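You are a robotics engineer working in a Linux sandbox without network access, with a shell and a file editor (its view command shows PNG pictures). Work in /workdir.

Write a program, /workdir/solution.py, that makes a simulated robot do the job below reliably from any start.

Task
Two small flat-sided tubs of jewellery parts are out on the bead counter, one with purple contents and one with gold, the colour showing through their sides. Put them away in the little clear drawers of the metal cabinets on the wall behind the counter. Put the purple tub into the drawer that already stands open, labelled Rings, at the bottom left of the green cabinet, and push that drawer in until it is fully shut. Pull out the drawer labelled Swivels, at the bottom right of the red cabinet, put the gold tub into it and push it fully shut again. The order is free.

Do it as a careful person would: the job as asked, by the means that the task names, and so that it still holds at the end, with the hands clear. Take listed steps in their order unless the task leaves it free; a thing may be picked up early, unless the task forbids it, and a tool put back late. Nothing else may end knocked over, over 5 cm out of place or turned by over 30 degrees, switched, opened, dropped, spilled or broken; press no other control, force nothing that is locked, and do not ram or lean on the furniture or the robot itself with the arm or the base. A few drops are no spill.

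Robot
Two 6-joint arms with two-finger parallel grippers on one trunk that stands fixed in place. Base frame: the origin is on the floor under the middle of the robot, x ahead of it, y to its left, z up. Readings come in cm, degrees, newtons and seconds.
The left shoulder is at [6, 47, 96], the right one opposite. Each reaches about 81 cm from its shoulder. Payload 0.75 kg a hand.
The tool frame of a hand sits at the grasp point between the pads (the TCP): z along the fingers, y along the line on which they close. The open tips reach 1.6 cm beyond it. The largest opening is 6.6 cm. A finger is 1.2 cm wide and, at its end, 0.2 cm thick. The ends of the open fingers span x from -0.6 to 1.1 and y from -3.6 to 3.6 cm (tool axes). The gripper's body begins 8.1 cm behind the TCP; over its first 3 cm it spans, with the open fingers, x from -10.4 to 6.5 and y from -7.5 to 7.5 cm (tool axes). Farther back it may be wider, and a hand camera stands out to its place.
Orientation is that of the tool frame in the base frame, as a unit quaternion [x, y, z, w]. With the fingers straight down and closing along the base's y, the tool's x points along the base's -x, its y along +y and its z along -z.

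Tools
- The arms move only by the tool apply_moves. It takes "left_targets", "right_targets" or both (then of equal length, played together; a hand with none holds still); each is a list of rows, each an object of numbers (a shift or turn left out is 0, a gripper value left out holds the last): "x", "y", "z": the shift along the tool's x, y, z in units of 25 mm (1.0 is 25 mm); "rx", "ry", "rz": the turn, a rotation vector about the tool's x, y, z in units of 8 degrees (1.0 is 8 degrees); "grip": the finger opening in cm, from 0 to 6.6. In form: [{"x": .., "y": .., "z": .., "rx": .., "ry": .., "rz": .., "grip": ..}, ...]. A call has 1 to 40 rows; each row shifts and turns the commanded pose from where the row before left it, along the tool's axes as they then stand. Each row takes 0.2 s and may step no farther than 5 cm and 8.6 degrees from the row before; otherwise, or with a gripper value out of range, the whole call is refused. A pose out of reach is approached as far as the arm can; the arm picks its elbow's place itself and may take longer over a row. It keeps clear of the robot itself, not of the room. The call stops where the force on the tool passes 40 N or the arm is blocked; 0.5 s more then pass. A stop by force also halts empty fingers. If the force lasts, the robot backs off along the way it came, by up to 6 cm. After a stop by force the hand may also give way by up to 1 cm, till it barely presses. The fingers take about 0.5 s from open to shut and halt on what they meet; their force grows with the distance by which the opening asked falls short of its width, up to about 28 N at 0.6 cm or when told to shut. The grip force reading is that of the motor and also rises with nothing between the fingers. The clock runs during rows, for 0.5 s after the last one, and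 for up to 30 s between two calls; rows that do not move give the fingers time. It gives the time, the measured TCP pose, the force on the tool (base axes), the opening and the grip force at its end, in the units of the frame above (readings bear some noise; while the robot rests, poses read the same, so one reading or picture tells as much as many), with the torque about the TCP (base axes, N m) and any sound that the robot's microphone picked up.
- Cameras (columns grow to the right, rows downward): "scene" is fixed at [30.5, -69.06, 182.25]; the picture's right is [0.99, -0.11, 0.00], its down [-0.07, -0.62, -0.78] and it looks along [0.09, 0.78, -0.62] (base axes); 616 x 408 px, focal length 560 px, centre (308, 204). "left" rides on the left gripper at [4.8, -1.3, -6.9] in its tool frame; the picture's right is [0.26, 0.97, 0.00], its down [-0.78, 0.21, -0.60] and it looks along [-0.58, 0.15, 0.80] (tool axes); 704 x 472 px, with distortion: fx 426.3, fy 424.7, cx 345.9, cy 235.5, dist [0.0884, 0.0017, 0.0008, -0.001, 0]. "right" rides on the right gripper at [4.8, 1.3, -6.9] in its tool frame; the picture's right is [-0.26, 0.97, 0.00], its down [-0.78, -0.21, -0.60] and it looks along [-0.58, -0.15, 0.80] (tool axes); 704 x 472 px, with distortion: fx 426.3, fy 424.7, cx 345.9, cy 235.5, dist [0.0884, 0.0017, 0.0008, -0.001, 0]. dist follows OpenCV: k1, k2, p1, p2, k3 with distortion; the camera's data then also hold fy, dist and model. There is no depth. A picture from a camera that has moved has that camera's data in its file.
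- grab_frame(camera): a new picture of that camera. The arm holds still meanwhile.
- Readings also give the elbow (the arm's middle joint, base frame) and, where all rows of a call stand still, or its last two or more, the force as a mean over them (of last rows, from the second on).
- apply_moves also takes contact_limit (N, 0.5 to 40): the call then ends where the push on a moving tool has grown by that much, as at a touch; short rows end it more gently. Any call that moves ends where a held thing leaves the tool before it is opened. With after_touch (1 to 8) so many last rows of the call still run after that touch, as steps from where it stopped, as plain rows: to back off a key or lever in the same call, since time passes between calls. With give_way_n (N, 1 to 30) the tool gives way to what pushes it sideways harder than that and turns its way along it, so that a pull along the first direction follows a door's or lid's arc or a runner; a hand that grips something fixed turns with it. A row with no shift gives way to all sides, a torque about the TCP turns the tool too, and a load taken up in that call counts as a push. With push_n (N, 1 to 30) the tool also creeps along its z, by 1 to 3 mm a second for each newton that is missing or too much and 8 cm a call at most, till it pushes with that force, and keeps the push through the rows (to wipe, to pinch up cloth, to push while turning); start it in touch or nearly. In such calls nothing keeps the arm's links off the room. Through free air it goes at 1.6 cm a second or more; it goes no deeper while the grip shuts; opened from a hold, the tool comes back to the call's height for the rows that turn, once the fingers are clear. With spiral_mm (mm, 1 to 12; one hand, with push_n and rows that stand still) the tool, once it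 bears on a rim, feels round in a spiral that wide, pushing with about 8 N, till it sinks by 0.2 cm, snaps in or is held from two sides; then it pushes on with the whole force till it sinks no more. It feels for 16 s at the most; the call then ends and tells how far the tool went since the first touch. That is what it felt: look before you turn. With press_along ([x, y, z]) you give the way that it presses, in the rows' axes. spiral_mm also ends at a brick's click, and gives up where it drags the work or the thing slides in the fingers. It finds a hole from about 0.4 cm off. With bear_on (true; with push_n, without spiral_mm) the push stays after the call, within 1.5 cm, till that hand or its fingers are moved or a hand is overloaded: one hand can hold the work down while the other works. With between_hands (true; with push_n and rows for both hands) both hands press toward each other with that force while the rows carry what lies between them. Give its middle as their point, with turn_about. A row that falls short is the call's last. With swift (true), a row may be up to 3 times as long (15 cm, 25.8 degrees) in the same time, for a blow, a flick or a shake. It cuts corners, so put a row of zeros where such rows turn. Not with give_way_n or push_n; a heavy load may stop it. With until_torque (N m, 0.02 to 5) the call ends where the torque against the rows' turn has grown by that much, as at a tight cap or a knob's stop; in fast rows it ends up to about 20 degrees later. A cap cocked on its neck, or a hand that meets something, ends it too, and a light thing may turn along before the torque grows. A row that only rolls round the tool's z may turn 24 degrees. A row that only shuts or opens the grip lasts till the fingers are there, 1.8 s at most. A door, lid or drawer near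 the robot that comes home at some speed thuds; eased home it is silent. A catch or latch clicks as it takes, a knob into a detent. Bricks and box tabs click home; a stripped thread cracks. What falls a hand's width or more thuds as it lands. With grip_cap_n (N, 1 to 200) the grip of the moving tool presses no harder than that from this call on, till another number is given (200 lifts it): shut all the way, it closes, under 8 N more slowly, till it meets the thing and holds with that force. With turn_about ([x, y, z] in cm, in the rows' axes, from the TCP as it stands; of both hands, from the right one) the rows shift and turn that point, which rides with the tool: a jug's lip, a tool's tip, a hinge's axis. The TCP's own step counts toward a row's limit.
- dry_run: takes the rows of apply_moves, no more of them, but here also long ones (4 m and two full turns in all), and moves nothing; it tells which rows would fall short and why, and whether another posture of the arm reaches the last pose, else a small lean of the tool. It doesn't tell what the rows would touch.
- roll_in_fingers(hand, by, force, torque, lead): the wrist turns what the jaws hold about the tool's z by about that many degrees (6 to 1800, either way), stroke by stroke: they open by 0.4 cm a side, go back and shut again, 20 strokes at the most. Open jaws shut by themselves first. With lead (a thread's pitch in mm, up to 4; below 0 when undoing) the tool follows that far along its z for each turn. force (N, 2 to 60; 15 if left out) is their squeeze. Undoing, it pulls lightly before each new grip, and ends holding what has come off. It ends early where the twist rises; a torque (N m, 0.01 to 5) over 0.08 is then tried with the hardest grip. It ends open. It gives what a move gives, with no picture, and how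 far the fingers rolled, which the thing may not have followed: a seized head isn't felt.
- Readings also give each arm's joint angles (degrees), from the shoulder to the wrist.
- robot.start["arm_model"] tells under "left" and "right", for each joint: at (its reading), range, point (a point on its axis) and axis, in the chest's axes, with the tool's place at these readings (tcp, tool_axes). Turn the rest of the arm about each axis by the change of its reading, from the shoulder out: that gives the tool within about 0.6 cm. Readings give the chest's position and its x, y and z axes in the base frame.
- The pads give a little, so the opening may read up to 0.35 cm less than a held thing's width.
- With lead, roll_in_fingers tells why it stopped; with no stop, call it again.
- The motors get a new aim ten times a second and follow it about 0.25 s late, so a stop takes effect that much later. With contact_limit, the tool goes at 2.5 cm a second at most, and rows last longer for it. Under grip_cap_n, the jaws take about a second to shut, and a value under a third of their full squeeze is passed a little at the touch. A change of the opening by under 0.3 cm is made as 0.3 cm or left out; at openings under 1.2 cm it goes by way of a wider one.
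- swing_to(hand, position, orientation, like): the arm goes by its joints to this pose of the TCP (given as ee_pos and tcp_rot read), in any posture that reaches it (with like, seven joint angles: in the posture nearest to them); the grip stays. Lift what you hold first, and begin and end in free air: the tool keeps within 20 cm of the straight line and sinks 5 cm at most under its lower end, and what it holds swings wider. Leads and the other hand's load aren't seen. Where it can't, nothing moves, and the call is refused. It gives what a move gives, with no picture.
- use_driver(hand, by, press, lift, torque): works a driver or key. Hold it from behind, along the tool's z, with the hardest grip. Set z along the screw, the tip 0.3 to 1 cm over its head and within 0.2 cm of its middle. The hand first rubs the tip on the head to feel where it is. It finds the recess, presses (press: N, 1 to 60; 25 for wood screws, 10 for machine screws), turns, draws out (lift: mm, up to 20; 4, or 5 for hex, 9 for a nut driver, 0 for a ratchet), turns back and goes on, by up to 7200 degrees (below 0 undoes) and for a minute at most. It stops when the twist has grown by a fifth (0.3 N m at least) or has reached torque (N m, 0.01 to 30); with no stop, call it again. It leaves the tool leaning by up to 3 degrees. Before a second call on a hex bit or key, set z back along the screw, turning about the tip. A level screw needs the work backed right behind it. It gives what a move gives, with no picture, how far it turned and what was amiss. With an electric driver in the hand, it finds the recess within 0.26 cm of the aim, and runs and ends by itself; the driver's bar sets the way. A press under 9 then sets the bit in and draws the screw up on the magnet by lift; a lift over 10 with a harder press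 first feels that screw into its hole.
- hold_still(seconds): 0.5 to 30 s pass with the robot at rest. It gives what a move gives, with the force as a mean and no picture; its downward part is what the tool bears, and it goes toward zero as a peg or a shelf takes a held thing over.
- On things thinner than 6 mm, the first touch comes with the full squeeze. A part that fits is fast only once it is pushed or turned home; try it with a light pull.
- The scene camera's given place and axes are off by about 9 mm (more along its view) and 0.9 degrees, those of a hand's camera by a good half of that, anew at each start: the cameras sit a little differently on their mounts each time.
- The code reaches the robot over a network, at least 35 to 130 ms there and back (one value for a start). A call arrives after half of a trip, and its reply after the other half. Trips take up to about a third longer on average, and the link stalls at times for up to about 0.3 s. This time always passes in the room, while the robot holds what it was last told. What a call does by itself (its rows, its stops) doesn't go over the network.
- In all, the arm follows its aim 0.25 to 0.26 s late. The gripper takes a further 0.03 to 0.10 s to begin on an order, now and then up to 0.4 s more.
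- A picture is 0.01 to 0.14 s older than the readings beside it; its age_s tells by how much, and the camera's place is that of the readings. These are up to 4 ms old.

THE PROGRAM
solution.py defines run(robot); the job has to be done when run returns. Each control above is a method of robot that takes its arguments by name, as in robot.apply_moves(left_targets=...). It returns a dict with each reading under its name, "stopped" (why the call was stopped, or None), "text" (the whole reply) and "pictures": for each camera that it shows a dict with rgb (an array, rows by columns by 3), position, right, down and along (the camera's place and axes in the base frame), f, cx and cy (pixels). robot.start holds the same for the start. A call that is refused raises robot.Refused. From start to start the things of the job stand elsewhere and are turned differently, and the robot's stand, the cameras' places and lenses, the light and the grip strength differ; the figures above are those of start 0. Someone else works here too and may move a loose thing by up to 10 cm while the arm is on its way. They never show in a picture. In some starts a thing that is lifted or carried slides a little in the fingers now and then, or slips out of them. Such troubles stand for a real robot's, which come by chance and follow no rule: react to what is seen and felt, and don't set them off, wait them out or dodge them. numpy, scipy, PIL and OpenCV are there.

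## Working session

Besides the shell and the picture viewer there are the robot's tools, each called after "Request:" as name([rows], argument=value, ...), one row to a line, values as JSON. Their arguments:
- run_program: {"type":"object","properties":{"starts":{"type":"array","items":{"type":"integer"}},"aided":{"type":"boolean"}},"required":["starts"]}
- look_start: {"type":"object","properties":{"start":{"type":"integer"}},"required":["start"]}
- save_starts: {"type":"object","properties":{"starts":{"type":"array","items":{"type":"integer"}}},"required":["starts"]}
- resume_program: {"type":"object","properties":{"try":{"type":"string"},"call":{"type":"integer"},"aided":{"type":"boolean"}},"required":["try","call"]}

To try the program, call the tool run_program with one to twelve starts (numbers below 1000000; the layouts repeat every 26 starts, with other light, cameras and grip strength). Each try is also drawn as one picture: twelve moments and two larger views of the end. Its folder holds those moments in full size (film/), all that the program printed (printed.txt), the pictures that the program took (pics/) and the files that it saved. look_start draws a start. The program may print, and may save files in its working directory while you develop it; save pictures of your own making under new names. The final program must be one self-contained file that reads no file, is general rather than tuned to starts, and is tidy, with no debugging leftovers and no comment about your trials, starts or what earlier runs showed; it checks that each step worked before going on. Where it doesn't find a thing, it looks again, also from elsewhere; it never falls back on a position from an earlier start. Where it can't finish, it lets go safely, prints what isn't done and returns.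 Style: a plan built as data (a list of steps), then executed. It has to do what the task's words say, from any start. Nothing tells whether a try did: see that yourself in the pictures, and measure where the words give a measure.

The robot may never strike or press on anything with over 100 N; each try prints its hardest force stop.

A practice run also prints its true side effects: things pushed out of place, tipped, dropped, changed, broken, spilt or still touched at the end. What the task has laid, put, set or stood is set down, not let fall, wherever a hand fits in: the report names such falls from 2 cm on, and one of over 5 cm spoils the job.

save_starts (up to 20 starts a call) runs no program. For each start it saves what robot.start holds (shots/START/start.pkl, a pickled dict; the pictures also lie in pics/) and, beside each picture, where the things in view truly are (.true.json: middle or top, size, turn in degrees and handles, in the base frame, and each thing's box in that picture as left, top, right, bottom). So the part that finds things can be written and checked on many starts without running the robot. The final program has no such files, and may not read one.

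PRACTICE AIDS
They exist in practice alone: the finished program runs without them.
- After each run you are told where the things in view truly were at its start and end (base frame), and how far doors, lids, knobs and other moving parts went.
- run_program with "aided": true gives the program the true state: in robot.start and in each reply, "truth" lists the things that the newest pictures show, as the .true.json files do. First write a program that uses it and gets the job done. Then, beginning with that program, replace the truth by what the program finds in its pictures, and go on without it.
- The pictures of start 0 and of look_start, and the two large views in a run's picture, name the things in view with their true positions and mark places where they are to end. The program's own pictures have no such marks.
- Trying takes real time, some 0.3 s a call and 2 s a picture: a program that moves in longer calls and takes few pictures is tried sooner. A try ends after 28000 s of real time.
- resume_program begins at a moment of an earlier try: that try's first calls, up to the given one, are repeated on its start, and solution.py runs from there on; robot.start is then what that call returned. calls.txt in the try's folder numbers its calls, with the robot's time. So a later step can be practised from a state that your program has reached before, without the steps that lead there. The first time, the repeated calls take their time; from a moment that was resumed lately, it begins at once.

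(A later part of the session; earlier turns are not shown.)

```bash
cd /workdir; cat src/b_vis.py
```

```text
# ---------------------------------------------------------------- edge models

# An edge sample: a cue falls off across it toward "out". It shows when just one of its two
# faces is turned to the eye. Samples that "slide" move with the drawer that is being measured.
BLUE, RED, REDNESS, GREENNESS = range(4)
EDGE = np.dtype([("point", float, 3), ("along", float, 3), ("out", float, 3),
                 ("faces", float, (2, 3)), ("cue", int), ("slides", float)])


def edge(middle, half, out, cue, step, faces=None):
    count = max(1, int(2 * np.linalg.norm(half) / step))
    samples = np.zeros(count, EDGE)
    samples["point"] = middle + np.outer((np.arange(count) + 0.5) / count * 1.7 - 0.85, half)
    samples["along"], samples["out"], samples["cue"] = unit(half), unit(out), cue
    samples["faces"] = (X, -X) if faces is None else faces
    return samples


def rectangle(middle, a, b, cue, step, sign=1):
    sides = ((a, b), (b, a), (-a, b), (-b, a))
    return np.concatenate([edge(middle + out, half, sign * out, cue, step) for out, half in sides])


def outline(middle, half, cue, step):
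    parts = []
    for k, si, sj in itertools.product(range(3), (-1, 1), (-1, 1)):
        along, a, b = np.roll(np.diag(half), -k, axis=0) * np.array([[1], [si], [sj]])
        parts.append(edge(middle + a + b, along, unit(a) + unit(b), cue, step, (a, b)))
    return np.concatenate(parts)


def drawer_face(y, rise, step):
    label = rectangle(np.array([FRONT_X, y, LABEL_Z + rise]),
                      LABEL_HALF[0] * Y, LABEL_HALF[1] * Z, RED, 0.5)
    handle = outline(np.array([HANDLE_X, y, HANDLE_Z + rise]), HANDLE_HALF, BLUE, step)
    return np.concatenate([label, handle])


def drawer_gap(y, rise, cue):
    return rectangle(np.array([FRONT_X, y, FRONT_Z + rise]),
                     FRONT_HALF[0] * Y, FRONT_HALF[1] * Z, cue, 0.7, sign=-1)


def fixed_edges():
    """The two cabinets, without the two drawers of the job."""
    parts = []
    for y, way, cue in ((DRAWER_Y["Rings"], -1, GREENNESS), (DRAWER_Y["Swivels"], 1, REDNESS)):
        half = 2.5 * COLUMN_PITCH + FRAME_SIDE
        foot = np.array([FRAME_X, y + 2.5 * way * COLUMN_PITCH, FRAME_Z])
        parts.append(edge(foot, half * Y, -Z, cue, 0.5))
        for side in (-Y, Y):
            parts.append(edge(foot + half * side + 20 * Z, 20 * Z, side, cue, 0.7, (-X, side)))
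        for column, row in list(itertools.product(range(6), range(6)))[1:]:
            place = y + column * way * COLUMN_PITCH, row * ROW_PITCH
            parts += [drawer_face(*place, 0.4), drawer_gap(*place, cue)]
    return np.concatenate(parts)


FIXED_EDGES = fixed_edges()
LID_EDGES = rectangle(np.zeros(3), TUB_LENGTH / 2 * X, TUB_WIDTH / 2 * Y, BLUE, 0.25)


def drawer_edges(name, out):
    y = DRAWER_Y[name]
    parts = [drawer_face(y, 0, 0.25)]
    if out < 1:
        parts.append(drawer_gap(y, 0, REDNESS if name == "Swivels" else GREENNESS))
    else:
        half = (out / 2 - 0.3, OUTER_HALF, (RIM_Z - FLOOR_Z) / 2 + 0.1)
        body = outline(np.array([FRONT_X + out / 2, y, RIM_Z - half[2]]), half, BLUE, 0.5)
        parts.append(body[body["along"][:, 0] != 0])
        parts.append(outline(np.array([FRONT_X + 0.08, y, FRONT_Z]), (0.08, *FRONT_HALF), BLUE, 0.5))
    samples = np.concatenate(parts)
    samples["point"] -= out * X
    return samples


def drawer_box(name, out, margin=0.0):
    middle = np.array([FRONT_X - out / 2, DRAWER_Y[name], FRONT_Z])
    half = np.array([out / 2, *FRONT_HALF]) + margin
    return middle - half, middle + half


def behind(eye, points, low, high):
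    """Which points a box hides from the eye."""
    ray = points - eye + 1e-9
    near, far = np.sort([(low - eye) / ray, (high - eye) / ray], axis=0)
    enter, leave = near.max(axis=1), far.min(axis=1)
    return (enter < leave) & (enter < 1) & (leave > 0)


def cabinet_edges(eye, outs, measured=None):
    parts = {name: drawer_edges(name, out) for name, out in outs.items()}
    if measured:
        parts[measured]["slides"] = 1
    parts["fixed"] = FIXED_EDGES
    for (name, out), other in itertools.product(outs.items(), parts):
        if out > 1 and other != name:
            parts[other] = parts[other][~behind(eye, parts[other]["point"], *drawer_box(name, out))]
    return np.concatenate(list(parts.values()))


def finger_edges(opening):
    """The silhouettes of both fingers near their tips, as their own camera sees them."""
    _, x0, x1, _, thickness = FINGER[0]
    parts = []
    for side in (-1, 1):
        mirror = np.array([1, side, 1])
        for start, run, out, step in (((x1, thickness), (0.58, 1.18, -2.8), (1, 1, 1), 0.22),
                                      ((x0, 0), (-1.48, 0.4, -4.2), (-1, -1, 0), 0.32),
                                      ((x0 + 0.1, 0), (x1 - x0 - 0.2, 0, 0), (0, -1, 1), 0.09)):
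            half = np.array(run) / 2
            middle = np.array([start[0], start[1] + opening / 2, TIP_Z]) + half
            parts.append(edge(middle * mirror, half * mirror, -mirror * out, RED, step))
    return np.concatenate(parts)


# ---------------------------------------------------------------- pictures

Fit = namedtuple("Fit", "change covariance count share")


def camera_pose(picture):
    axes = np.array([picture["right"], picture["down"], picture["along"]], float).T
    return pose(picture["position"], Rotation.from_matrix(axes).as_matrix())


class View:
    """One picture, and the fitting of edge models to it."""

    def __init__(self, picture):
        self.picture = picture
        self.rgb = cv2.GaussianBlur(np.asarray(picture["rgb"], np.float32), (0, 0), 0.8)
        self.size = np.array(self.rgb.shape[1::-1])
        self.free = np.ones(self.rgb.shape[:2], np.uint8)
        red, green, blue = cv2.split(self.rgb)
        tint = 2 * (red - 2 * green + blue) / (red + green + blue + 40)
        self.cues = [np.log(blue + 15), 1.5 * np.log(red + 15),
                     np.maximum(tint, 0), np.maximum(-tint, 0)]
        self.camera = camera_pose(picture)
        self.maps = {}

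    def pixels(self, points, camera):
        """Where points appear; camera may be a stack of poses."""
        local = (points - camera[..., None, :3, 3]) @ camera[..., :3, :3]
        depth = np.maximum(local[..., 2], 1e-3)
        x, y = np.clip(local[..., 0] / depth, -3, 3), np.clip(local[..., 1] / depth, -3, 3)
        lens, r2 = self.picture, x * x + y * y
        k1, k2, p1, p2, _ = lens.get("dist", np.zeros(5))
        gain = 1 + r2 * (k1 + r2 * k2)
        u = x * gain + 2 * p1 * x * y + p2 * (r2 + 2 * x * x)
        v = y * gain + 2 * p2 * x * y + p1 * (r2 + 2 * y * y)
        return np.stack([lens["cx"] + lens["f"] * u, lens["cy"] + lens.get("fy", lens["f"]) * v], -1)

    def hide(self, corners, camera):
        """Leave out the part of the picture that a convex body covers."""
        pairs = np.array(list(itertools.combinations(corners, 2)))
        points = np.linspace(pairs[:, 0], pairs[:, 1], 12).reshape(-1, 3)
        hull = cv2.convexHull(self.pixels(points, camera).astype(np.int32))
        cv2.fillPoly(self.free, [hull], 0)
        cv2.polylines(self.free, [hull], True, 0, 9)
        self.maps.clear()

    def sees(self, pixels):
        u, v = np.moveaxis(np.clip(pixels, 0, self.size - 1).astype(int), -1, 0)
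        return ((pixels > 3) & (pixels < self.size - 4)).all(axis=-1) & (self.free[v, u] > 0)

    @staticmethod
    def sample(image, pixels):
        return cv2.remap(image, pixels.astype(np.float32), None, cv2.INTER_LINEAR,
                         borderMode=cv2.BORDER_REPLICATE)

    def project(self, edges, camera_of, change):
        points = edges["point"]
        if change.shape[-1] > 6:
            points = points - (change[..., 6, None] * edges["slides"])[..., None] * X
        return self.pixels(points, camera_of(change))

    def normals(self, edges, camera):
        at = self.pixels(edges["point"], camera)
        along, out = (self.pixels(edges["point"] + 0.01 * edges[key], camera) - at
                      for key in ("along", "out"))
        normal = along[:, ::-1] * (-1, 1) / (np.linalg.norm(along, axis=1, keepdims=True) + 1e-12)
        return normal * np.where((normal * out).sum(axis=1, keepdims=True) < 0, -1, 1)

    def edge_map(self, kind, blur, contrast):
        """Half-size picture of how well each place passes for an edge of this cue and sector."""
        if (kind, blur, contrast) in self.maps:
            return self.maps[kind, blur, contrast]
        small, angle = cv2.pyrDown(self.cues[kind // 20]), kind % 20 * np.pi / 10
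        du, dv = (cv2.Sobel(small, cv2.CV_32F, *order, scale=-0.125) for order in ((1, 0), (0, 1)))
        cos, sin = float(np.cos(angle)), float(np.sin(angle))
        slope = np.maximum(du * cos + dv * sin - 1.5 * np.abs(dv * cos - du * sin), 0)
        free = self.free[::2, ::2]
        strength = cv2.dilate(free * slope / (slope + contrast), np.ones((3, 3)))
        near, far = (cv2.GaussianBlur(strength, (0, 0), sigma) for sigma in (blur, 2 * blur + 3))
        self.maps[kind, blur, contrast] = np.pad(((near - 0.7 * far) * free)[1:-1, 1:-1], 1)
        return self.maps[kind, blur, contrast]

    def search(self, edges, camera_of, prior, contrast, tries, keep=4):
        """The most promising changes, from random draws that narrow round the best ones."""
        random = np.random.default_rng(0)
        root = np.linalg.cholesky(prior).T
        draws = 1.3 * random.standard_normal((tries, len(prior)))
        draws[0] = 0
        edges = edges[self.sees(self.project(edges, camera_of, draws[:40] @ root)).any(axis=0)]
        edges = random.permutation(edges)[:350]
        normal = self.normals(edges, camera_of(np.zeros(len(prior))))
        sector = np.round(np.arctan2(normal[:, 1], normal[:, 0]) / np.pi * 10).astype(int) % 20
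        kinds, kind = np.unique(20 * edges["cue"] + sector, return_inverse=True)
        if len(edges) < 10:
            return [draws[0]]

        def scores(draws, maps):
            at = np.clip(self.project(edges, camera_of, draws @ root), 0, self.size - 1) // 2
            at = at.astype(int)
            return maps[kind, at[..., 1], at[..., 0]].sum(axis=1)

        for blur, steps in ((3.0, (0.4, 0.25, 0.15)), (1.2, (0.15, 0.1, 0.05))):
            maps = np.array([self.edge_map(k, blur, contrast) for k in kinds])
            draws = draws[np.argsort(-scores(draws, maps))[:24]]
            for step in steps:
                brood = draws[:, None] + step * random.standard_normal((len(draws), 40, len(prior)))
                brood[:, 0] = draws
                score = scores(brood.reshape(-1, len(prior)), maps).reshape(len(draws), -1)
                draws = brood[np.arange(len(draws)), score.argmax(axis=1)]
        return draws[np.argsort(-score.max(axis=1))[:keep]] @ root

    def match(self, edges, pixels, normal, reach, contrast):
        """The nearest fitting edge across each sample, and a weight for it."""
        steps = np.arange(-reach - 1, reach + 1.01, 0.5)
        line = pixels[:, None] + steps[:, None] * normal[:, None]
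        profile = np.choose(edges["cue"][:, None], [self.sample(cue, line) for cue in self.cues])
        fall, steps = profile[:, :-2] - profile[:, 2:], steps[2:-2]
        before, here, after = fall[:, :-2], fall[:, 1:-1], fall[:, 2:]
        peak = np.where((here >= before) & (here > after), np.maximum(here, 0), 0)
        best = (peak / (peak + contrast) * np.exp(-0.5 * (steps / reach) ** 2)).argmax(axis=1)
        before, here, after, peak = (a[np.arange(len(best)), best] for a in (before, here, after, peak))
        fine = np.clip(0.25 * (before - after) / (before - 2 * here + after - 1e-9), -0.5, 0.5)
        found = pixels + (steps[best] + fine)[:, None] * normal
        return found, np.clip(1.25 * peak / contrast - 0.25, 0, 1) * self.sees(found)

    def refine(self, edges, camera_of, prior, change, contrast, reaches=(8, 5, 3, 2)):
        """Robust least squares on the distances between the samples and the picture's edges."""
        stiffness = np.linalg.inv(prior)
        probes = np.vstack([np.zeros(len(change)), 1e-3 * np.eye(len(change))])
        for reach in reaches:
            pixels = self.project(edges, camera_of, change)
            shown = self.sees(pixels)
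            if shown.sum() < 10:
                return Fit(change, prior, 0, 0.0)
            normal = self.normals(edges[shown], camera_of(change))
            found, weight = self.match(edges[shown], pixels[shown], normal, reach, contrast)
            for _ in range(4):
                gaps = ((self.project(edges[shown], camera_of, change + probes) - found) * normal).sum(-1)
                gap, slope = gaps[0], 1e3 * (gaps[1:] - gaps[0])
                trust = weight / (1 + (2 * gap / reach) ** 2) ** 2 / reach ** 2
                hessian = (slope * trust) @ slope.T + stiffness
                change = change - np.linalg.solve(hessian, slope @ (trust * gap) + stiffness @ change)
        good = (np.abs(gap) < 1.3) & (weight > 0.2)
        return Fit(change, np.linalg.inv(hessian), int(good.sum()), good.mean())

    def fit(self, edges, camera_of, prior, contrast=0.06, tries=1500):
        """The change that lays a model on the picture; camera_of(change) is in the model's frame."""
        eye = camera_of(np.zeros(len(prior)))[:3, 3]
        facing = np.einsum("nij,nj->ni", edges["faces"], eye - edges["point"]) > 0
        edges = edges[facing[:, 0] != facing[:, 1]]
        starts = self.search(edges, camera_of, prior, contrast, tries)
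        fits = [self.refine(edges, camera_of, prior, start, contrast) for start in starts]
        return max(fits, key=lambda fit: fit.count * fit.share)

    def fit_lid(self, guess, prior, camera):
        """A tub's pose near a guess, with the quality of the fit."""
        fit = self.fit(LID_EDGES, lambda change: np.linalg.inv(nudged(guess, change)) @ camera,
                       prior, contrast=0.1, tries=800)
        return nudged(guess, fit.change), fit

    def room_camera(self, outs, aim):
        """The camera's pose in the room frame, wherever along the wall it is, or None.

        The drawer columns all look alike, so it is the open drawer that tells which is which.
        aim is how far the camera's given axes may be off.
        """
        def fit(edges, camera, prior, tries):
            found = self.fit(edges, lambda change: nudged(camera, change), prior, tries=tries)
            return found, nudged(camera, found.change)

        def cabinets(camera, along):
            prior = spread(1.5, along, 0.7, aim, aim, aim)
            found, camera = fit(cabinet_edges(camera[:3, 3], outs), camera, prior, 1500)
            return found.count * found.share, camera

        def columns(camera):
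            for k in range(-3, 4):
                score, other = cabinets(shifted(camera, k * COLUMN_PITCH * Y), 1)
                prior = spread(0.2, 0.2, 0.2, 0.05, 0.05, 0.05)
                found, _ = fit(drawer_edges("Rings", outs["Rings"]), other, prior, 50)
                if found.share > 0.48 and found.count > 50 and score > 150:
                    yield score * found.share, other

        def best(results):
            return max(results, key=lambda result: result[0], default=(0, None))[1]

        rough = best(cabinets(shifted(self.camera, y * Y), 6) for y in range(-48, 49, 16))
        camera = best(columns(rough))
        return None if camera is None else best(cabinets(guess, 1) for guess in (
            shifted(camera, rise * Z) for rise in (-1, 0, 1)))

    def drawer_out(self, drawer):
        """How far a drawer is out, by its label and handle alone; None if they are not seen."""
        found = []
        for guess in np.linspace(0, TRAVEL, 13):
            edges = drawer_face(DRAWER_Y[drawer], 0, 0.25)
            edges["point"] -= guess * X
            edges["slides"] = 1
            fit = self.fit(edges, lambda change: nudged(self.camera, change),
                           spread(0.05, 0.1, 0.1, 0.1, 0.1, 0.1, 0.35), tries=100)
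            if fit.count >= 24 and fit.share > 0.7:
                found.append((fit.count * fit.share, guess + fit.change[6]))
        return max(found)[1] if found else None

    def tub_near(self, guess):
        """The pose of a tub that rests on the counter close to a guess, or None."""
        tub, fit = self.fit_lid(guess, spread(0.8, 0.8, 0.4, 1, 1, 5), self.camera)
        return level(tub) if fit.count >= 45 and fit.share > 0.75 and distance(tub, guess) < 2.5 else None

    def is_pale(self, tub):
        """Whether the lid's area is nearly colourless, as a frosted lid is."""
        inside = np.concatenate([scale * LID_EDGES["point"] for scale in (0.3, 0.6, 0.85)])
        pixels = self.pixels(placed(tub, inside), self.camera)
        if self.sees(pixels).sum() < 30:
            return False
        colours = self.sample(self.rgb, pixels[None, self.sees(pixels)])[0]
        low, high = colours.min(axis=1), colours.max(axis=1)
        return ((high < 1.6 * low) & (low > 0.55 * np.median(low))).mean() > 0.85

    def colour(self, tub):
        """What shows through a tub's sides: "purple", "gold", or None if that cannot be told."""
        camera = np.linalg.inv(tub) @ self.camera
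        top = self.pixels(LID_EDGES["point"], camera)
        foot = self.pixels(LID_EDGES["point"] - 0.15 * LID_EDGES["out"] - TUB_HEIGHT * Z, camera)
        band = ((foot - top) * self.normals(LID_EDGES, camera)).sum(axis=1)
        pixels = 0.4 * top + 0.6 * foot
        pixels = pixels[(band > max(4, 0.6 * band.max())) & self.sees(pixels)]
        if len(pixels) < 8:
            return None
        red, green, blue = self.sample(self.rgb, pixels[None])[0].T
        violet = np.median((red - 3 * green + 2 * blue) / (red + green + blue + 15))
        return "purple" if violet > -0.02 else "gold" if violet < -0.09 else None

    def bare(self, places, tubs):
        """Which places on the counter show bare wood, or are covered by no more than a tub."""
        pixels = self.pixels(places, self.camera)
        red, green, blue = cv2.split(self.sample(self.rgb, pixels) + 5)
        wood = (green > 0.58 * red) & (green < 0.95 * red) & (blue > 0.22 * red) & (blue < green)
        covered = np.zeros(self.free.shape, np.uint8)
        for tub in tubs:
            corners = self.pixels(placed(tub, 1.15 * TUB_CORNERS), self.camera)
            cv2.fillPoly(covered, [cv2.convexHull(corners.astype(np.int32))], 1)
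        return (wood & (red > 45) | (self.sample(covered, pixels) > 0)) & self.sees(pixels)

    def tubs(self):
        """The poses of the tubs that stand on the counter."""
        cell, lid_z = 0.25, COUNTER_Z + TUB_HEIGHT
        xs, ys = np.meshgrid(np.arange(COUNTER_X - 5, FRAME_X + 2, cell), np.arange(-30, 44, cell))
        pixels = self.pixels(np.stack([xs, ys, np.full_like(xs, lid_z)], -1), self.camera)
        shown = self.sees(pixels).astype(np.float32)
        red, _, blue = cv2.split(self.sample(self.rgb, pixels))
        radius = cell * np.hypot(*np.mgrid[-20:21, -20:21])
        disc, ring = np.float32(radius < 2.2), np.float32((radius > 3.9) & (radius < 5))

        def mean(image, area):
            return cv2.filter2D(image * shown, -1, area) / (cv2.filter2D(shown, -1, area) + 1e-3)

        pale = np.log(blue + 15) - np.maximum(np.log((red + 15) / (blue + 15)), 0)
        stands_out = (mean(pale, disc) - mean(pale, ring)) * (mean(blue, disc) > 0.7 * mean(red, disc))
        stands_out *= (cv2.filter2D(shown, -1, disc) > 0.6 * disc.sum()) & (xs > COUNTER_X)
        found = []
        for _ in range(6):
            at = np.unravel_index(stands_out.argmax(), xs.shape)
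            if stands_out[at] < 0.25:
                break
            stands_out[np.hypot(xs - xs[at], ys - ys[at]) < 4] = 0
            guesses = [pose((xs[at], ys[at], lid_z), turn("z", heading)) for heading in (0, 60, 120)]
            prior = spread(0.5, 0.5, 0.6, 1, 1, 15)
            tub, fit = max((self.fit_lid(guess, prior, self.camera) for guess in guesses),
                           key=lambda result: result[1].count)
            new = all(distance(tub, other) > 4 for other in found)
            if new and fit.share > 0.75 and fit.count > 0.5 * len(LID_EDGES) and self.is_pale(tub):
                found.append(level(tub))
        return found
```

```bash
cd /workdir; cat src/c_arm.py; cat src/d_room.py
```

```text
# ---------------------------------------------------------------- arms

# Balls (x, y, z, radius) that cover the open hand, in the tool frame.
HAND_BALLS = np.array([(0.45, -3.3, 0.8, 0.9), (0.45, 3.3, 0.8, 0.9), (0.3, -4.1, -1.5, 1.5),
                       (0.3, 4.1, -1.5, 1.5), (0.1, -4.8, -4.5, 2.5), (0.1, 4.8, -4.5, 2.5),
                       (0, -5, -10, 3), (0, 5, -10, 3), (0, 0, -11, 4), (4.3, 0, -8.5, 2.5),
                       (-7.3, 0, -11.5, 3.5), (-3.5, 0, -12, 3.5), (0, 0, -16, 4.2), (0, 0, -20, 4.5)])


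def rows_between(start, end):
    change = offset(start, end)
    count = int(max(np.linalg.norm(change[:3]) / 4.8, np.linalg.norm(change[3:]) / 8.4)) + 1
    rows = []
    for k in range(count):
        axes = nudged(start, change * k / count)[:3, :3]
        values = np.r_[change[:3] @ axes / 2.5, change[3:] @ axes / 8] / count
        rows.append(dict(zip(("x", "y", "z", "rx", "ry", "rz"), values.tolist())))
    return rows


class Arm:
    """An arm with its hand and camera. Poses are true ones in the room frame unless said."""

    UPPER, FORE, HAND, CRANK = 30.585, 30.0, 19.98, 11.23

    def __init__(self, robot, side):
        model = robot.start["arm_model"][side]
        self.robot, self.side, self.reply = robot, side, robot.start
        self.shoulder = np.add(model["point"][1], robot.start["chest position"])
        self.sign = np.sign(model["axis"][0][2])
        self.limits = np.delete(np.array(model["range"]), 2, axis=0)
        self.limits[2, 0], self.limits[4, 0] = 26, 12
        # How far the true joints lie from their readings, then the shift into the room frame.
        self.error = np.zeros(9)
        self.doubt = spread(1.5, 1, 1, 4, 2.5, 1.5, 0.7, 1, 0.4)
        self.looked_from = self.read()
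        # Friction: how far each joint's aim has to lead it, going down (row 0) and up (row 1).
        self.lead = np.array([(-0.2, -1.4, -0.7, -0.4, -0.3, -0.3), (0.2, 0.4, 0.5, 0.4, 0.3, 0.3)])
        self.aim, self.way = self.read(), np.full(6, -1)
        self.mount = np.linalg.inv(self.reading()) @ camera_pose(robot.start["pictures"][side])
        self.mount_known = self.located = False
        self.held = None

    def chain(self, joints):
        """The elbow's place and the tool's pose in the base frame."""
        swing = turn("z", self.sign * joints[0])
        elbow = self.shoulder + self.UPPER * (swing @ turn("y", joints[1] + self.CRANK))[:, 2]
        fore = swing @ turn("y", joints[1] + joints[2])
        tool = (fore @ turn("z", self.sign * joints[3]) @ turn("y", joints[4])
                @ turn("z", self.sign * joints[5]))
        return elbow, pose(elbow + self.FORE * fore[:, 2] + self.HAND * tool[:, 2], tool)

    def solve(self, tool):
        """Joint angles for a pose in the base frame; the arm is stretched if that is too far."""
        wrist = tool[:3, 3] - self.HAND * tool[:3, 2] - self.shoulder
        cosine = (wrist @ wrist - self.UPPER ** 2 - self.FORE ** 2) / (2 * self.UPPER * self.FORE)
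        bend = np.arccos(np.clip(cosine, -1, 1))
        lift = (np.arctan2(np.hypot(*wrist[:2]), wrist[2])
                - np.arctan2(self.FORE * np.sin(bend), self.UPPER + self.FORE * np.cos(bend)))
        swing, lift, bend = np.degrees([np.arctan2(wrist[1], wrist[0]), lift, bend])
        rest = (turn("z", swing) @ turn("y", lift + bend)).T @ tool[:3, :3]
        roll, pitch, spin = np.degrees([np.arctan2(rest[1, 2], rest[0, 2]),
                                        np.arccos(np.clip(rest[2, 2], -1, 1)),
                                        np.arctan2(rest[2, 1], -rest[2, 0])])
        return np.array([self.sign * swing, lift - self.CRANK, bend + self.CRANK,
                         self.sign * roll, pitch, self.sign * spin])

    def reading(self):
        rotation = Rotation.from_quat(self.reply[self.side + "_tcp_rot"]).as_matrix()
        return pose(self.reply[self.side + "_ee_pos"], rotation)

    def read(self):
        return self.solve(self.reading())

    def opening(self):
        return self.reply[self.side + "_opening"]

    def grips(self, held):
        """Whether the fingers stand as they do on a tub that has this pose in the tool frame."""
        return abs(self.opening() - TUB_SIZE[np.abs(held[1, :3]).argmax()]) < 0.5

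    def tool(self, joints=None, error=None):
        """Where the tool truly is when the joints read so, by default as they do now."""
        joints = self.read() if joints is None else joints
        error = self.error if error is None else error
        return shifted(self.chain(joints + error[:6])[1], error[6:])

    def joints_for(self, tool):
        return self.solve(shifted(tool, -self.error[6:])) - self.error[:6]

    def slack(self, joints):
        """How many degrees the joint nearest to a limit has left."""
        return np.minimum(joints - self.limits[:, 0], self.limits[:, 1] - joints).min()

    def reaches(self, *tools, slack=3.0):
        joints = np.array([self.joints_for(tool) for tool in tools])
        return self.slack(joints) > slack and np.ptp(joints, axis=0).max() < 90

    def strain(self, tool):
        """From 0 with a well bent elbow to 1 with the arm at full stretch."""
        return np.clip(1 - (self.joints_for(tool)[2] - self.limits[2, 0]) / 25, 0, 1) ** 2

    def above(self, tool, height):
        """The pose this much higher, drawn toward the shoulder if it would be out of reach."""
        inward = unit((self.shoulder + self.error[6:] - tool[:3, 3]) * (1, 1, 0))
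        for back in np.linspace(0, 0.8 * height, 9):
            higher = shifted(tool, height * Z + back * inward)
            if self.joints_for(higher)[2] > self.limits[2, 0] + 2:
                break
        return higher

    def balls(self, joints):
        """Centres and radii of balls that cover the forearm, the hand and what it holds."""
        elbow = self.chain(joints + self.error[:6])[0] + self.error[6:]
        tool = self.tool(joints)
        balls = HAND_BALLS
        if self.held is not None:
            balls = np.vstack([balls, np.r_[placed(self.held, TUB_CORNERS).mean(axis=0), 4.0]])
        fore = np.linspace(tool[:3, 3] - self.HAND * tool[:3, 2], elbow, 6)[1:]
        return np.vstack([placed(tool, balls[:, :3]), fore]), np.r_[balls[:, 3], np.full(5, 4.0)]

    def send(self, rows, **options):
        """Play rows, and tell whether they ran to their end."""
        for first in range(0, len(rows), 40):
            targets = {self.side + "_targets": rows[first:first + 40]}
            self.reply = self.robot.apply_moves(**targets, **options)
            if self.reply["stopped"]:
                self.aim, self.way = self.read(), np.full(6, -1)
                return False
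        return True

    def follow(self, path, touching=False, resumes=2):
        """Go through these joint readings, leading each joint by its friction.

        A joint that goes on as it last went keeps its present lead; one that turns back gets the
        lead that it last needed that way. A move that may end in a touch teaches nothing.
        """
        rows, start = [], self.read()
        last, lead = start, self.aim - start
        for joints in path:
            moves = np.abs(joints - last) > 0.08
            way = np.where(moves, joints > last, self.way)
            lead = np.where(way == self.way, lead, self.lead[way, range(6)])
            aim = np.where(moves, joints + lead, self.aim)
            rows += rows_between(self.chain(self.aim)[1], self.chain(aim)[1])
            self.aim, self.way, last = aim, way, np.where(moves, joints, last)
        if not self.send(rows):
            return self.resume(path, touching, resumes)
        gone = (self.read() - start) * (2 * self.way - 1)
        if touching:
            self.way = np.full(6, -1)
        for k in np.flatnonzero((self.way >= 0) & (gone > 1.0)):
            self.lead[self.way[k], k] = np.clip(self.aim[k] - self.read()[k], -2.5, 2.5)

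    def resume(self, path, touching, resumes):
        """Deal with a stop. A stretched arm's own friction can read as a force that stops it."""
        why = self.reply["stopped"]
        if self.held is not None and not self.grips(self.held):
            raise Trouble("the tub slipped out of the fingers")
        if "force" in why and touching:
            return
        if "force" not in why or not resumes or self.read()[2] > self.limits[2, 0] + 35:
            raise Trouble(f"the {self.side} arm {why}")
        nearest = np.linalg.norm(np.array(path) - self.read(), axis=1).argmin()
        self.follow(path[nearest:], touching, resumes - 1)

    def line(self, goal, step=2.0, touching=False):
        """Move the tool straight to the goal, by about step cm a row."""
        start = self.tool()
        change = offset(start, goal)
        count = int(max(np.linalg.norm(change[:3]), np.linalg.norm(change[3:]) / 3) / step) + 1
        path = [self.joints_for(nudged(start, change * (k + 1) / count)) for k in range(count)]
        if min(map(self.slack, path)) < -10:
            raise Trouble(f"the {self.side} arm does not reach there")
        self.follow(path, touching)

    def settle(self, goal, within=(0.15, 0.12, 0.3)):
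        """Move to the goal in free air and take out what friction leaves over."""
        for _ in range(5):
            miss = offset(self.tool(), goal)
            if (np.abs(miss[:3]) < within).all() and np.abs(miss[3:]).max() < 1.2:
                return
            self.line(goal, step=1.2)

    def grip(self, opening, **options):
        self.send([{"grip": float(opening)}], **options)

    def view(self):
        """A new picture of the hand's camera, without the fingers and what they hold."""
        view = View(self.robot.grab_frame(camera=self.side)["pictures"][self.side])
        if not self.mount_known:
            fit = view.fit(finger_edges(self.opening()), lambda change: nudged(self.mount, change),
                           spread(0.7, 0.5, 0.7, 0.4, 0.4, 0.4), contrast=0.15, tries=3000)
            if fit.share > 0.88:
                self.mount, self.mount_known = nudged(self.mount, fit.change), True
        for side, k in itertools.product((-1, 1), range(len(FINGER) - 1)):
            view.hide(finger_corners(self.opening(), side, FINGER[k:k + 2]), self.mount)
        view.camera = self.tool() @ self.mount
        return view

    def locate(self, view, outs, drawer=None, unsure=0.3):
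        """Correct the arm's error by the cabinets in view, and measure how far a drawer is out.

        Gives the drawer's opening, or None if the picture does not fit.
        """
        if self.held is not None:
            view.hide(placed(self.held, TUB_CORNERS), self.mount)
        joints, tool = self.read(), self.tool()
        wander = min(1.0, 0.15 + np.abs(joints - self.looked_from).max() / 50)
        doubt = self.doubt + wander ** 2 * spread(0.3, 0.3, 0.3, 1.5, 0.7, 0.7, 0.25, 0.25, 0.25)
        slope = np.array([offset(tool, self.tool(error=self.error + step)) for step in 0.01 * np.eye(9)]).T * 100
        prior = np.eye(7) * unsure ** 2
        prior[:6, :6] = slope @ doubt @ slope.T
        fit = view.fit(cabinet_edges(view.camera[:3, 3], outs, drawer),
                       lambda change: nudged(tool, change) @ self.mount, prior, tries=2500)
        self.fit = fit
        if not self.mount_known or fit.count < 50 or fit.share < 0.45:
            return None
        gain = doubt @ slope.T @ np.linalg.inv(prior[:6, :6])
        self.error = self.error + gain @ fit.change[:6]
        self.doubt = doubt - gain @ (prior - fit.covariance)[:6, :6] @ gain.T
        self.error[6:] += offset(self.tool(), nudged(tool, fit.change))[:3]
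        self.looked_from, self.located = joints, True
        view.camera = self.tool() @ self.mount
        return outs.get(drawer, 0.0) + fit.change[6]

    def held_tub(self, view, guess):
        """The pose in the tool frame of a tub between the fingers, or None."""
        tub, fit = view.fit_lid(guess, spread(0.5, 0.12, 0.5, 1.5, 8, 1.5), self.mount)
        if fit.share < 0.85:
            slid = view.fit_lid(guess, spread(1.0, 0.2, 1.0, 3, 20, 4), self.mount)
            tub, fit = max((tub, fit), slid, key=lambda result: result[1].count * result[1].share)
        self.fit = fit
        return tub if fit.count > 25 and fit.share > 0.7 else None


# ---------------------------------------------------------------- the room, and ways through it

class Room:
    """What is known of the drawers and the counter."""

    CELL = 0.5
    PLACES = np.stack(np.meshgrid(np.arange(10, 66, CELL), np.arange(-45, 55, CELL), COUNTER_Z,
                                  indexing="ij"), axis=-1)[:, :, 0]
    LOW_THINGS_Z = COUNTER_Z + 7
    # Boxes (low corner, high corner, rounding of the upright edges) for the counter, the cabinets,
    # the kettle and the things at the counter's left end.
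    BOXES = [((COUNTER_X - 10, -150, 0), (90, 150, COUNTER_Z), 0),
             ((63.9, -150, FRAME_Z), (90, 150, 170), 0),
             ((32.5, -48, 0), (49.5, -21.8, 110.5), 8.5),
             ((24, 45, 0), (66, 150, 100), 0)]

    def __init__(self):
        self.outs = {"Rings": TRAVEL, "Swivels": 0.0}
        self.tubs = []
        self.bare = np.zeros(self.PLACES.shape[:2], bool)
        self.spare = np.zeros(self.bare.shape)

    def take_in(self, view, afresh=False):
        """Note the tubs and the bare wood that a picture shows, and give those tubs."""
        seen = view.tubs()
        kept = [] if afresh else self.tubs
        self.tubs = seen + [old for old in kept if all(distance(old, new) > 4 for new in seen)]
        beyond_edge = self.PLACES[..., 0] < COUNTER_X + 1.5
        self.bare = view.bare(self.PLACES, seen) | beyond_edge | (self.bare & (not afresh))
        cluttered = cv2.morphologyEx(np.uint8(~self.bare), cv2.MORPH_OPEN, np.ones((3, 3)))
        self.spare = self.CELL * cv2.distanceTransform(1 - cluttered, cv2.DIST_L2, 5)
        return seen

    def forget(self, tub):
        self.tubs = [other for other in self.tubs if distance(other, tub) > 3]

    def clearance(self, centres, radii):
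        """The least gap between these balls and the furniture."""
        boxes = list(self.BOXES)
        for name, out in self.outs.items():
            low, high = drawer_box(name, out)
            handle = (low[0] - 1.9, low[1] + 2, 99.5), (low[0], high[1] - 2, 101)
            boxes += [(low, high, 0), (*handle, 0)]
        low, high, rounding = (np.array(part, float)[:, None] for part in zip(*boxes))
        inset = rounding[..., None] * (X + Y)
        away = centres - np.clip(centres, low + inset, high - inset)
        aside = np.maximum(np.linalg.norm(away[..., :2], axis=2) - rounding, 0)
        return (np.hypot(aside, away[..., 2]) - radii).min()

    def clutter_gap(self, centres, radii):
        """The least gap between these balls and whatever low thing hides the wood."""
        cells = ((centres[:, :2] - self.PLACES[0, 0, :2]) / self.CELL).round().astype(int)
        i, j = np.clip(cells, 0, np.array(self.spare.shape) - 1).T
        over = np.maximum(centres[:, 2] - self.LOW_THINGS_Z, 0)
        return (np.hypot(self.spare[i, j], over) - radii).min()

    def tub_gap(self, centres, radii, but):
        """The least gap between these balls and the tubs, leaving out the one at that pose."""
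        gaps = [np.inf]
        for tub in self.tubs:
            if distance(tub, but) > 3:
                local = placed(np.linalg.inv(tub), centres)
                nearest = np.clip(local, TUB_CORNERS[0], TUB_CORNERS[-1])
                gaps.append((np.linalg.norm(local - nearest, axis=1) - radii).min())
        return min(gaps)

    def free_spots(self, tub, rest):
        """Poses on the counter where this tub could be set down in this rest."""
        for x, y in itertools.product((30, 35, 40), range(-12, 25, 4)):
            centre, radius = np.array([(x, y, COUNTER_Z)]), np.array([5.0])
            if min(self.clutter_gap(centre, radius), self.tub_gap(centre, radius, but=tub)) > 0:
                for heading in range(0, 180 if rest == "upright" else 360, 30):
                    yield resting(rest, x, y, heading)


def joint_path(*stops):
    legs = [np.linspace(a, b, int(np.abs(b - a).max() / 5) + 2)[1:] for a, b in zip(stops, stops[1:])]
    return np.concatenate(legs)


def travel(arm, goal, room, other):
    """Take an arm to these joint readings by the shortest way found that keeps clear."""
    start = arm.read()
    other_centres, other_radii = other.balls(other.read())

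    def clearance(joints):
        centres, radii = arm.balls(joints)
        between = np.linalg.norm(centres[:, None] - other_centres, axis=2) - radii[:, None] - other_radii
        over_low_things = (centres[:, 2] - radii).min() - room.LOW_THINGS_Z + 1.5
        return min(room.clearance(centres, radii), between.min() - 2, over_low_things)

    def passable(joints):
        return arm.slack(joints) > slack and clearance(joints) > margin

    margin = min(3.0, clearance(start), clearance(goal)) - 0.5
    slack = min(0, arm.slack(start), arm.slack(goal)) - 0.1
    detours = []
    for share, spin, back, up in itertools.product((0.2, 0.5, 0.8), (0, 0.5, 1), (0, 6, 12), (0, 5, 10, 16)):
        via = start + (goal - start) * np.r_[np.full(5, share), spin]
        detours.append((start, arm.joints_for(shifted(arm.tool(via), up * Z - back * X)), goal))
    detours.sort(key=lambda stops: np.linalg.norm(np.diff(stops, axis=0) * (2, 2, 2, 1, 1, 0.5), axis=1).sum())
    for stops in [(start, goal)] + detours:
        path = joint_path(*stops)
        if all(map(passable, path)):
            return arm.follow(path)
    raise Trouble(f"the {arm.side} arm finds no clear way")


# ---------------------------------------------------------------- choosing poses

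GRIP_POINT = np.array([0.45, 0, TIP_Z])
RELEASE = TUB_WIDTH + 0.5
FINGER_LINES = np.concatenate([
    np.linspace(*finger_corners(RELEASE, side, FINGER[:2]).reshape(2, 4, 3), 25).reshape(-1, 3)
    for side in (-1, 1)])
Grasp = namedtuple("Grasp", "cost arm tool held style")
# A style of grasp: the fingers' tilt, and where they grip, from the near (-1) to the far end (1).
STOWING_STYLES = [(tilt, 1.0) for tilt in range(0, 31, 5)]
MOVING_STYLES = list(itertools.product((0, 10, 20, 30, 38), (0.0, -0.7, 1.0)))
TURNING_STYLES = [(tilt, -0.8) for tilt in (32, 38, 44, 50)]


def hold(style, up=Z, heading=0):
    """The pose in the tool frame of a tub that is taken in this style while that axis of it is up."""
    tilt, where = style
    across = Z if up[1] else Y
    along = np.cross(across, up)
    top = pose(TUB_MIDDLE + up * TUB_SIZE / 2, np.array([along, across, up]).T @ turn("z", heading))
    grip = where * (np.abs(along) @ TUB_SIZE / 2 - 1.0) * X - 1.0 * Z
    return np.linalg.inv(top @ with_point_at(pointing(0, tilt), GRIP_POINT, grip))


def slants(arm, y, tilts):
    """Orientations for work at a drawer, which turn and lean to gain reach, and how skew each is."""
    way = np.sign(y - arm.shoulder[1] - arm.error[7])
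    return [(pointing(way * heading, tilt, way * lean), heading + lean)
            for tilt, heading, lean in itertools.product(tilts, range(0, 19, 3), (0, 4, 8, 12))]


def lowest_in_drawer(turned, held, drawer, out):
    """The tool pose that holds a tub as low in the drawer as it goes, and the cost of that.

    The cost is how far the tub's middle still sinks, more if its low end is off the floor.
    """
    corners = placed(turned @ held, TUB_CORNERS)
    fingers = placed(turned, FINGER_LINES)
    inside = FRONT_X - out + 0.2
    sunk = np.vstack([corners, fingers[fingers[:, 2] < fingers[:, 2].min() + 0.3]])
    shift = np.array([inside + 0.8 - corners[:, 0].min(),
                      -(sunk[:, 1].min() + sunk[:, 1].max()) / 2, FLOOR_Z - corners[:, 2].min()])
    fingers += shift
    over_wall = fingers[np.abs(fingers[:, 1]) > INNER_HALF + 0.15, 2].min() - RIM_Z + 0.4
    over_front = fingers[fingers[:, 0] < inside, 2].min(initial=np.inf) - FRONT_Z - FRONT_HALF[1]
    gap = max(0.0, -over_wall, -over_front)
    tub_slant = slant(turned @ held)
    if np.ptp(corners[:, 1]) > 2 * INNER_HALF - 0.8 or tub_slant > 52:
        return None, np.inf
    sink = gap + np.ptp(corners[:, 2]) / 2 - TUB_HEIGHT / 2
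    tight = 0.3 * (np.ptp(corners[:, 1]) - TUB_WIDTH)
    steep = 0.03 * max(0, tub_slant - 44)
    return shifted(turned, shift + gap * Z + DRAWER_Y[drawer] * Y), sink + gap + tight + steep


def over_drawer(arm, tool, height):
    """A placing pose raised by this much, and tilted further if it would be out of reach."""
    for extra in np.linspace(0, 3 * height, 10):
        higher = nudged(tool, (-0.06 * extra, 0, height, 0, -extra, 0))
        if arm.strain(higher) < max(0.2, arm.strain(tool) + 0.05):
            break
    return higher


def best_placing(arm, held, drawer, out):
    """The best tool pose for letting go of this tub in the drawer, and its cost."""
    options = [lowest_in_drawer(turned, held, drawer, out)
               for turned, _ in slants(arm, DRAWER_Y[drawer], range(47, 78, 3))]
    options = [(tool, cost + 1.5 * arm.strain(tool)) for tool, cost in options if cost < 7 and arm.reaches(tool)]
    return min(options, key=lambda option: option[1], default=(None, np.inf))


def runway(arm, drawer, point, z, xs, skew_cost):
    """Gives pose(x), with this point of the tool at (x, z) before a drawer, in reach at all xs."""
    options = []
    for turned, skew in slants(arm, DRAWER_Y[drawer], range(50, 69, 3)):
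        ends = [with_point_at(turned, point, (x, DRAWER_Y[drawer], z)) for x in xs]
        if arm.reaches(*ends):
            cost = max(map(arm.strain, ends)) + skew_cost * skew + 0.004 * abs(slant(turned) - 121)
            options.append((cost, turned))
    if not options:
        raise Trouble(f"the {drawer} drawer is out of reach")
    turned = min(options, key=lambda option: option[0])[1]
    return lambda x: with_point_at(turned, point, (x, DRAWER_Y[drawer], z))


def effort(arm, tool, room, tub):
    """The cost of having the hand at this pose round a tub; it grows near limits and other things."""
    if tool[2, 2] > -0.45 or not arm.reaches(tool, shifted(tool, 4 * Z), arm.above(tool, 12)):
        return np.inf
    joints = arm.joints_for(tool)
    centres, radii = arm.balls(joints)
    if room.clearance(centres[2:], radii[2:]) < 0.8:
        return np.inf
    return (0.4 * max(0, 1.0 - room.clutter_gap(centres, radii))
            + 2.0 * max(0, 0.2 - room.tub_gap(centres, radii, but=tub))
            + 0.02 * max(0, 12 - arm.slack(joints)) + 0.4 * arm.strain(tool)
            + 0.001 * np.abs(joints - arm.read()).max())


def grasps(arms, tub, room, styles):
    """The ways in which the arms can take a tub, the easiest first."""
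    found = []
    for arm, heading, style in itertools.product(arms, (0, 180), styles):
        held = hold(style, upmost(tub), heading)
        tool = tub @ np.linalg.inv(held)
        found.append(Grasp(effort(arm, tool, room, tub), arm, tool, held, style))
    return sorted((grasp for grasp in found if grasp.cost < np.inf), key=lambda grasp: grasp.cost)


def best_move(firsts, tub, room, rest, onward, limit=np.inf):
    """The grasp and the spot with which a tub is best set down in this rest, or None.

    onward(spot) is the cost of going on from there; all told, it has to stay under the limit.
    """
    best, spots = None, [(onward(spot), spot) for spot in room.free_spots(tub, rest)]
    for further, spot in sorted(spots, key=lambda pair: pair[0]):
        for first, heading in itertools.product(firsts, (0, 180)):
            if further + first.cost < limit:
                down = spot @ pose(np.zeros(3), turn("z", heading))
                cost = further + first.cost + effort(first.arm, down @ np.linalg.inv(first.held), room, tub)
                if cost < limit:
                    best, limit = (first, down), cost
    return best
```

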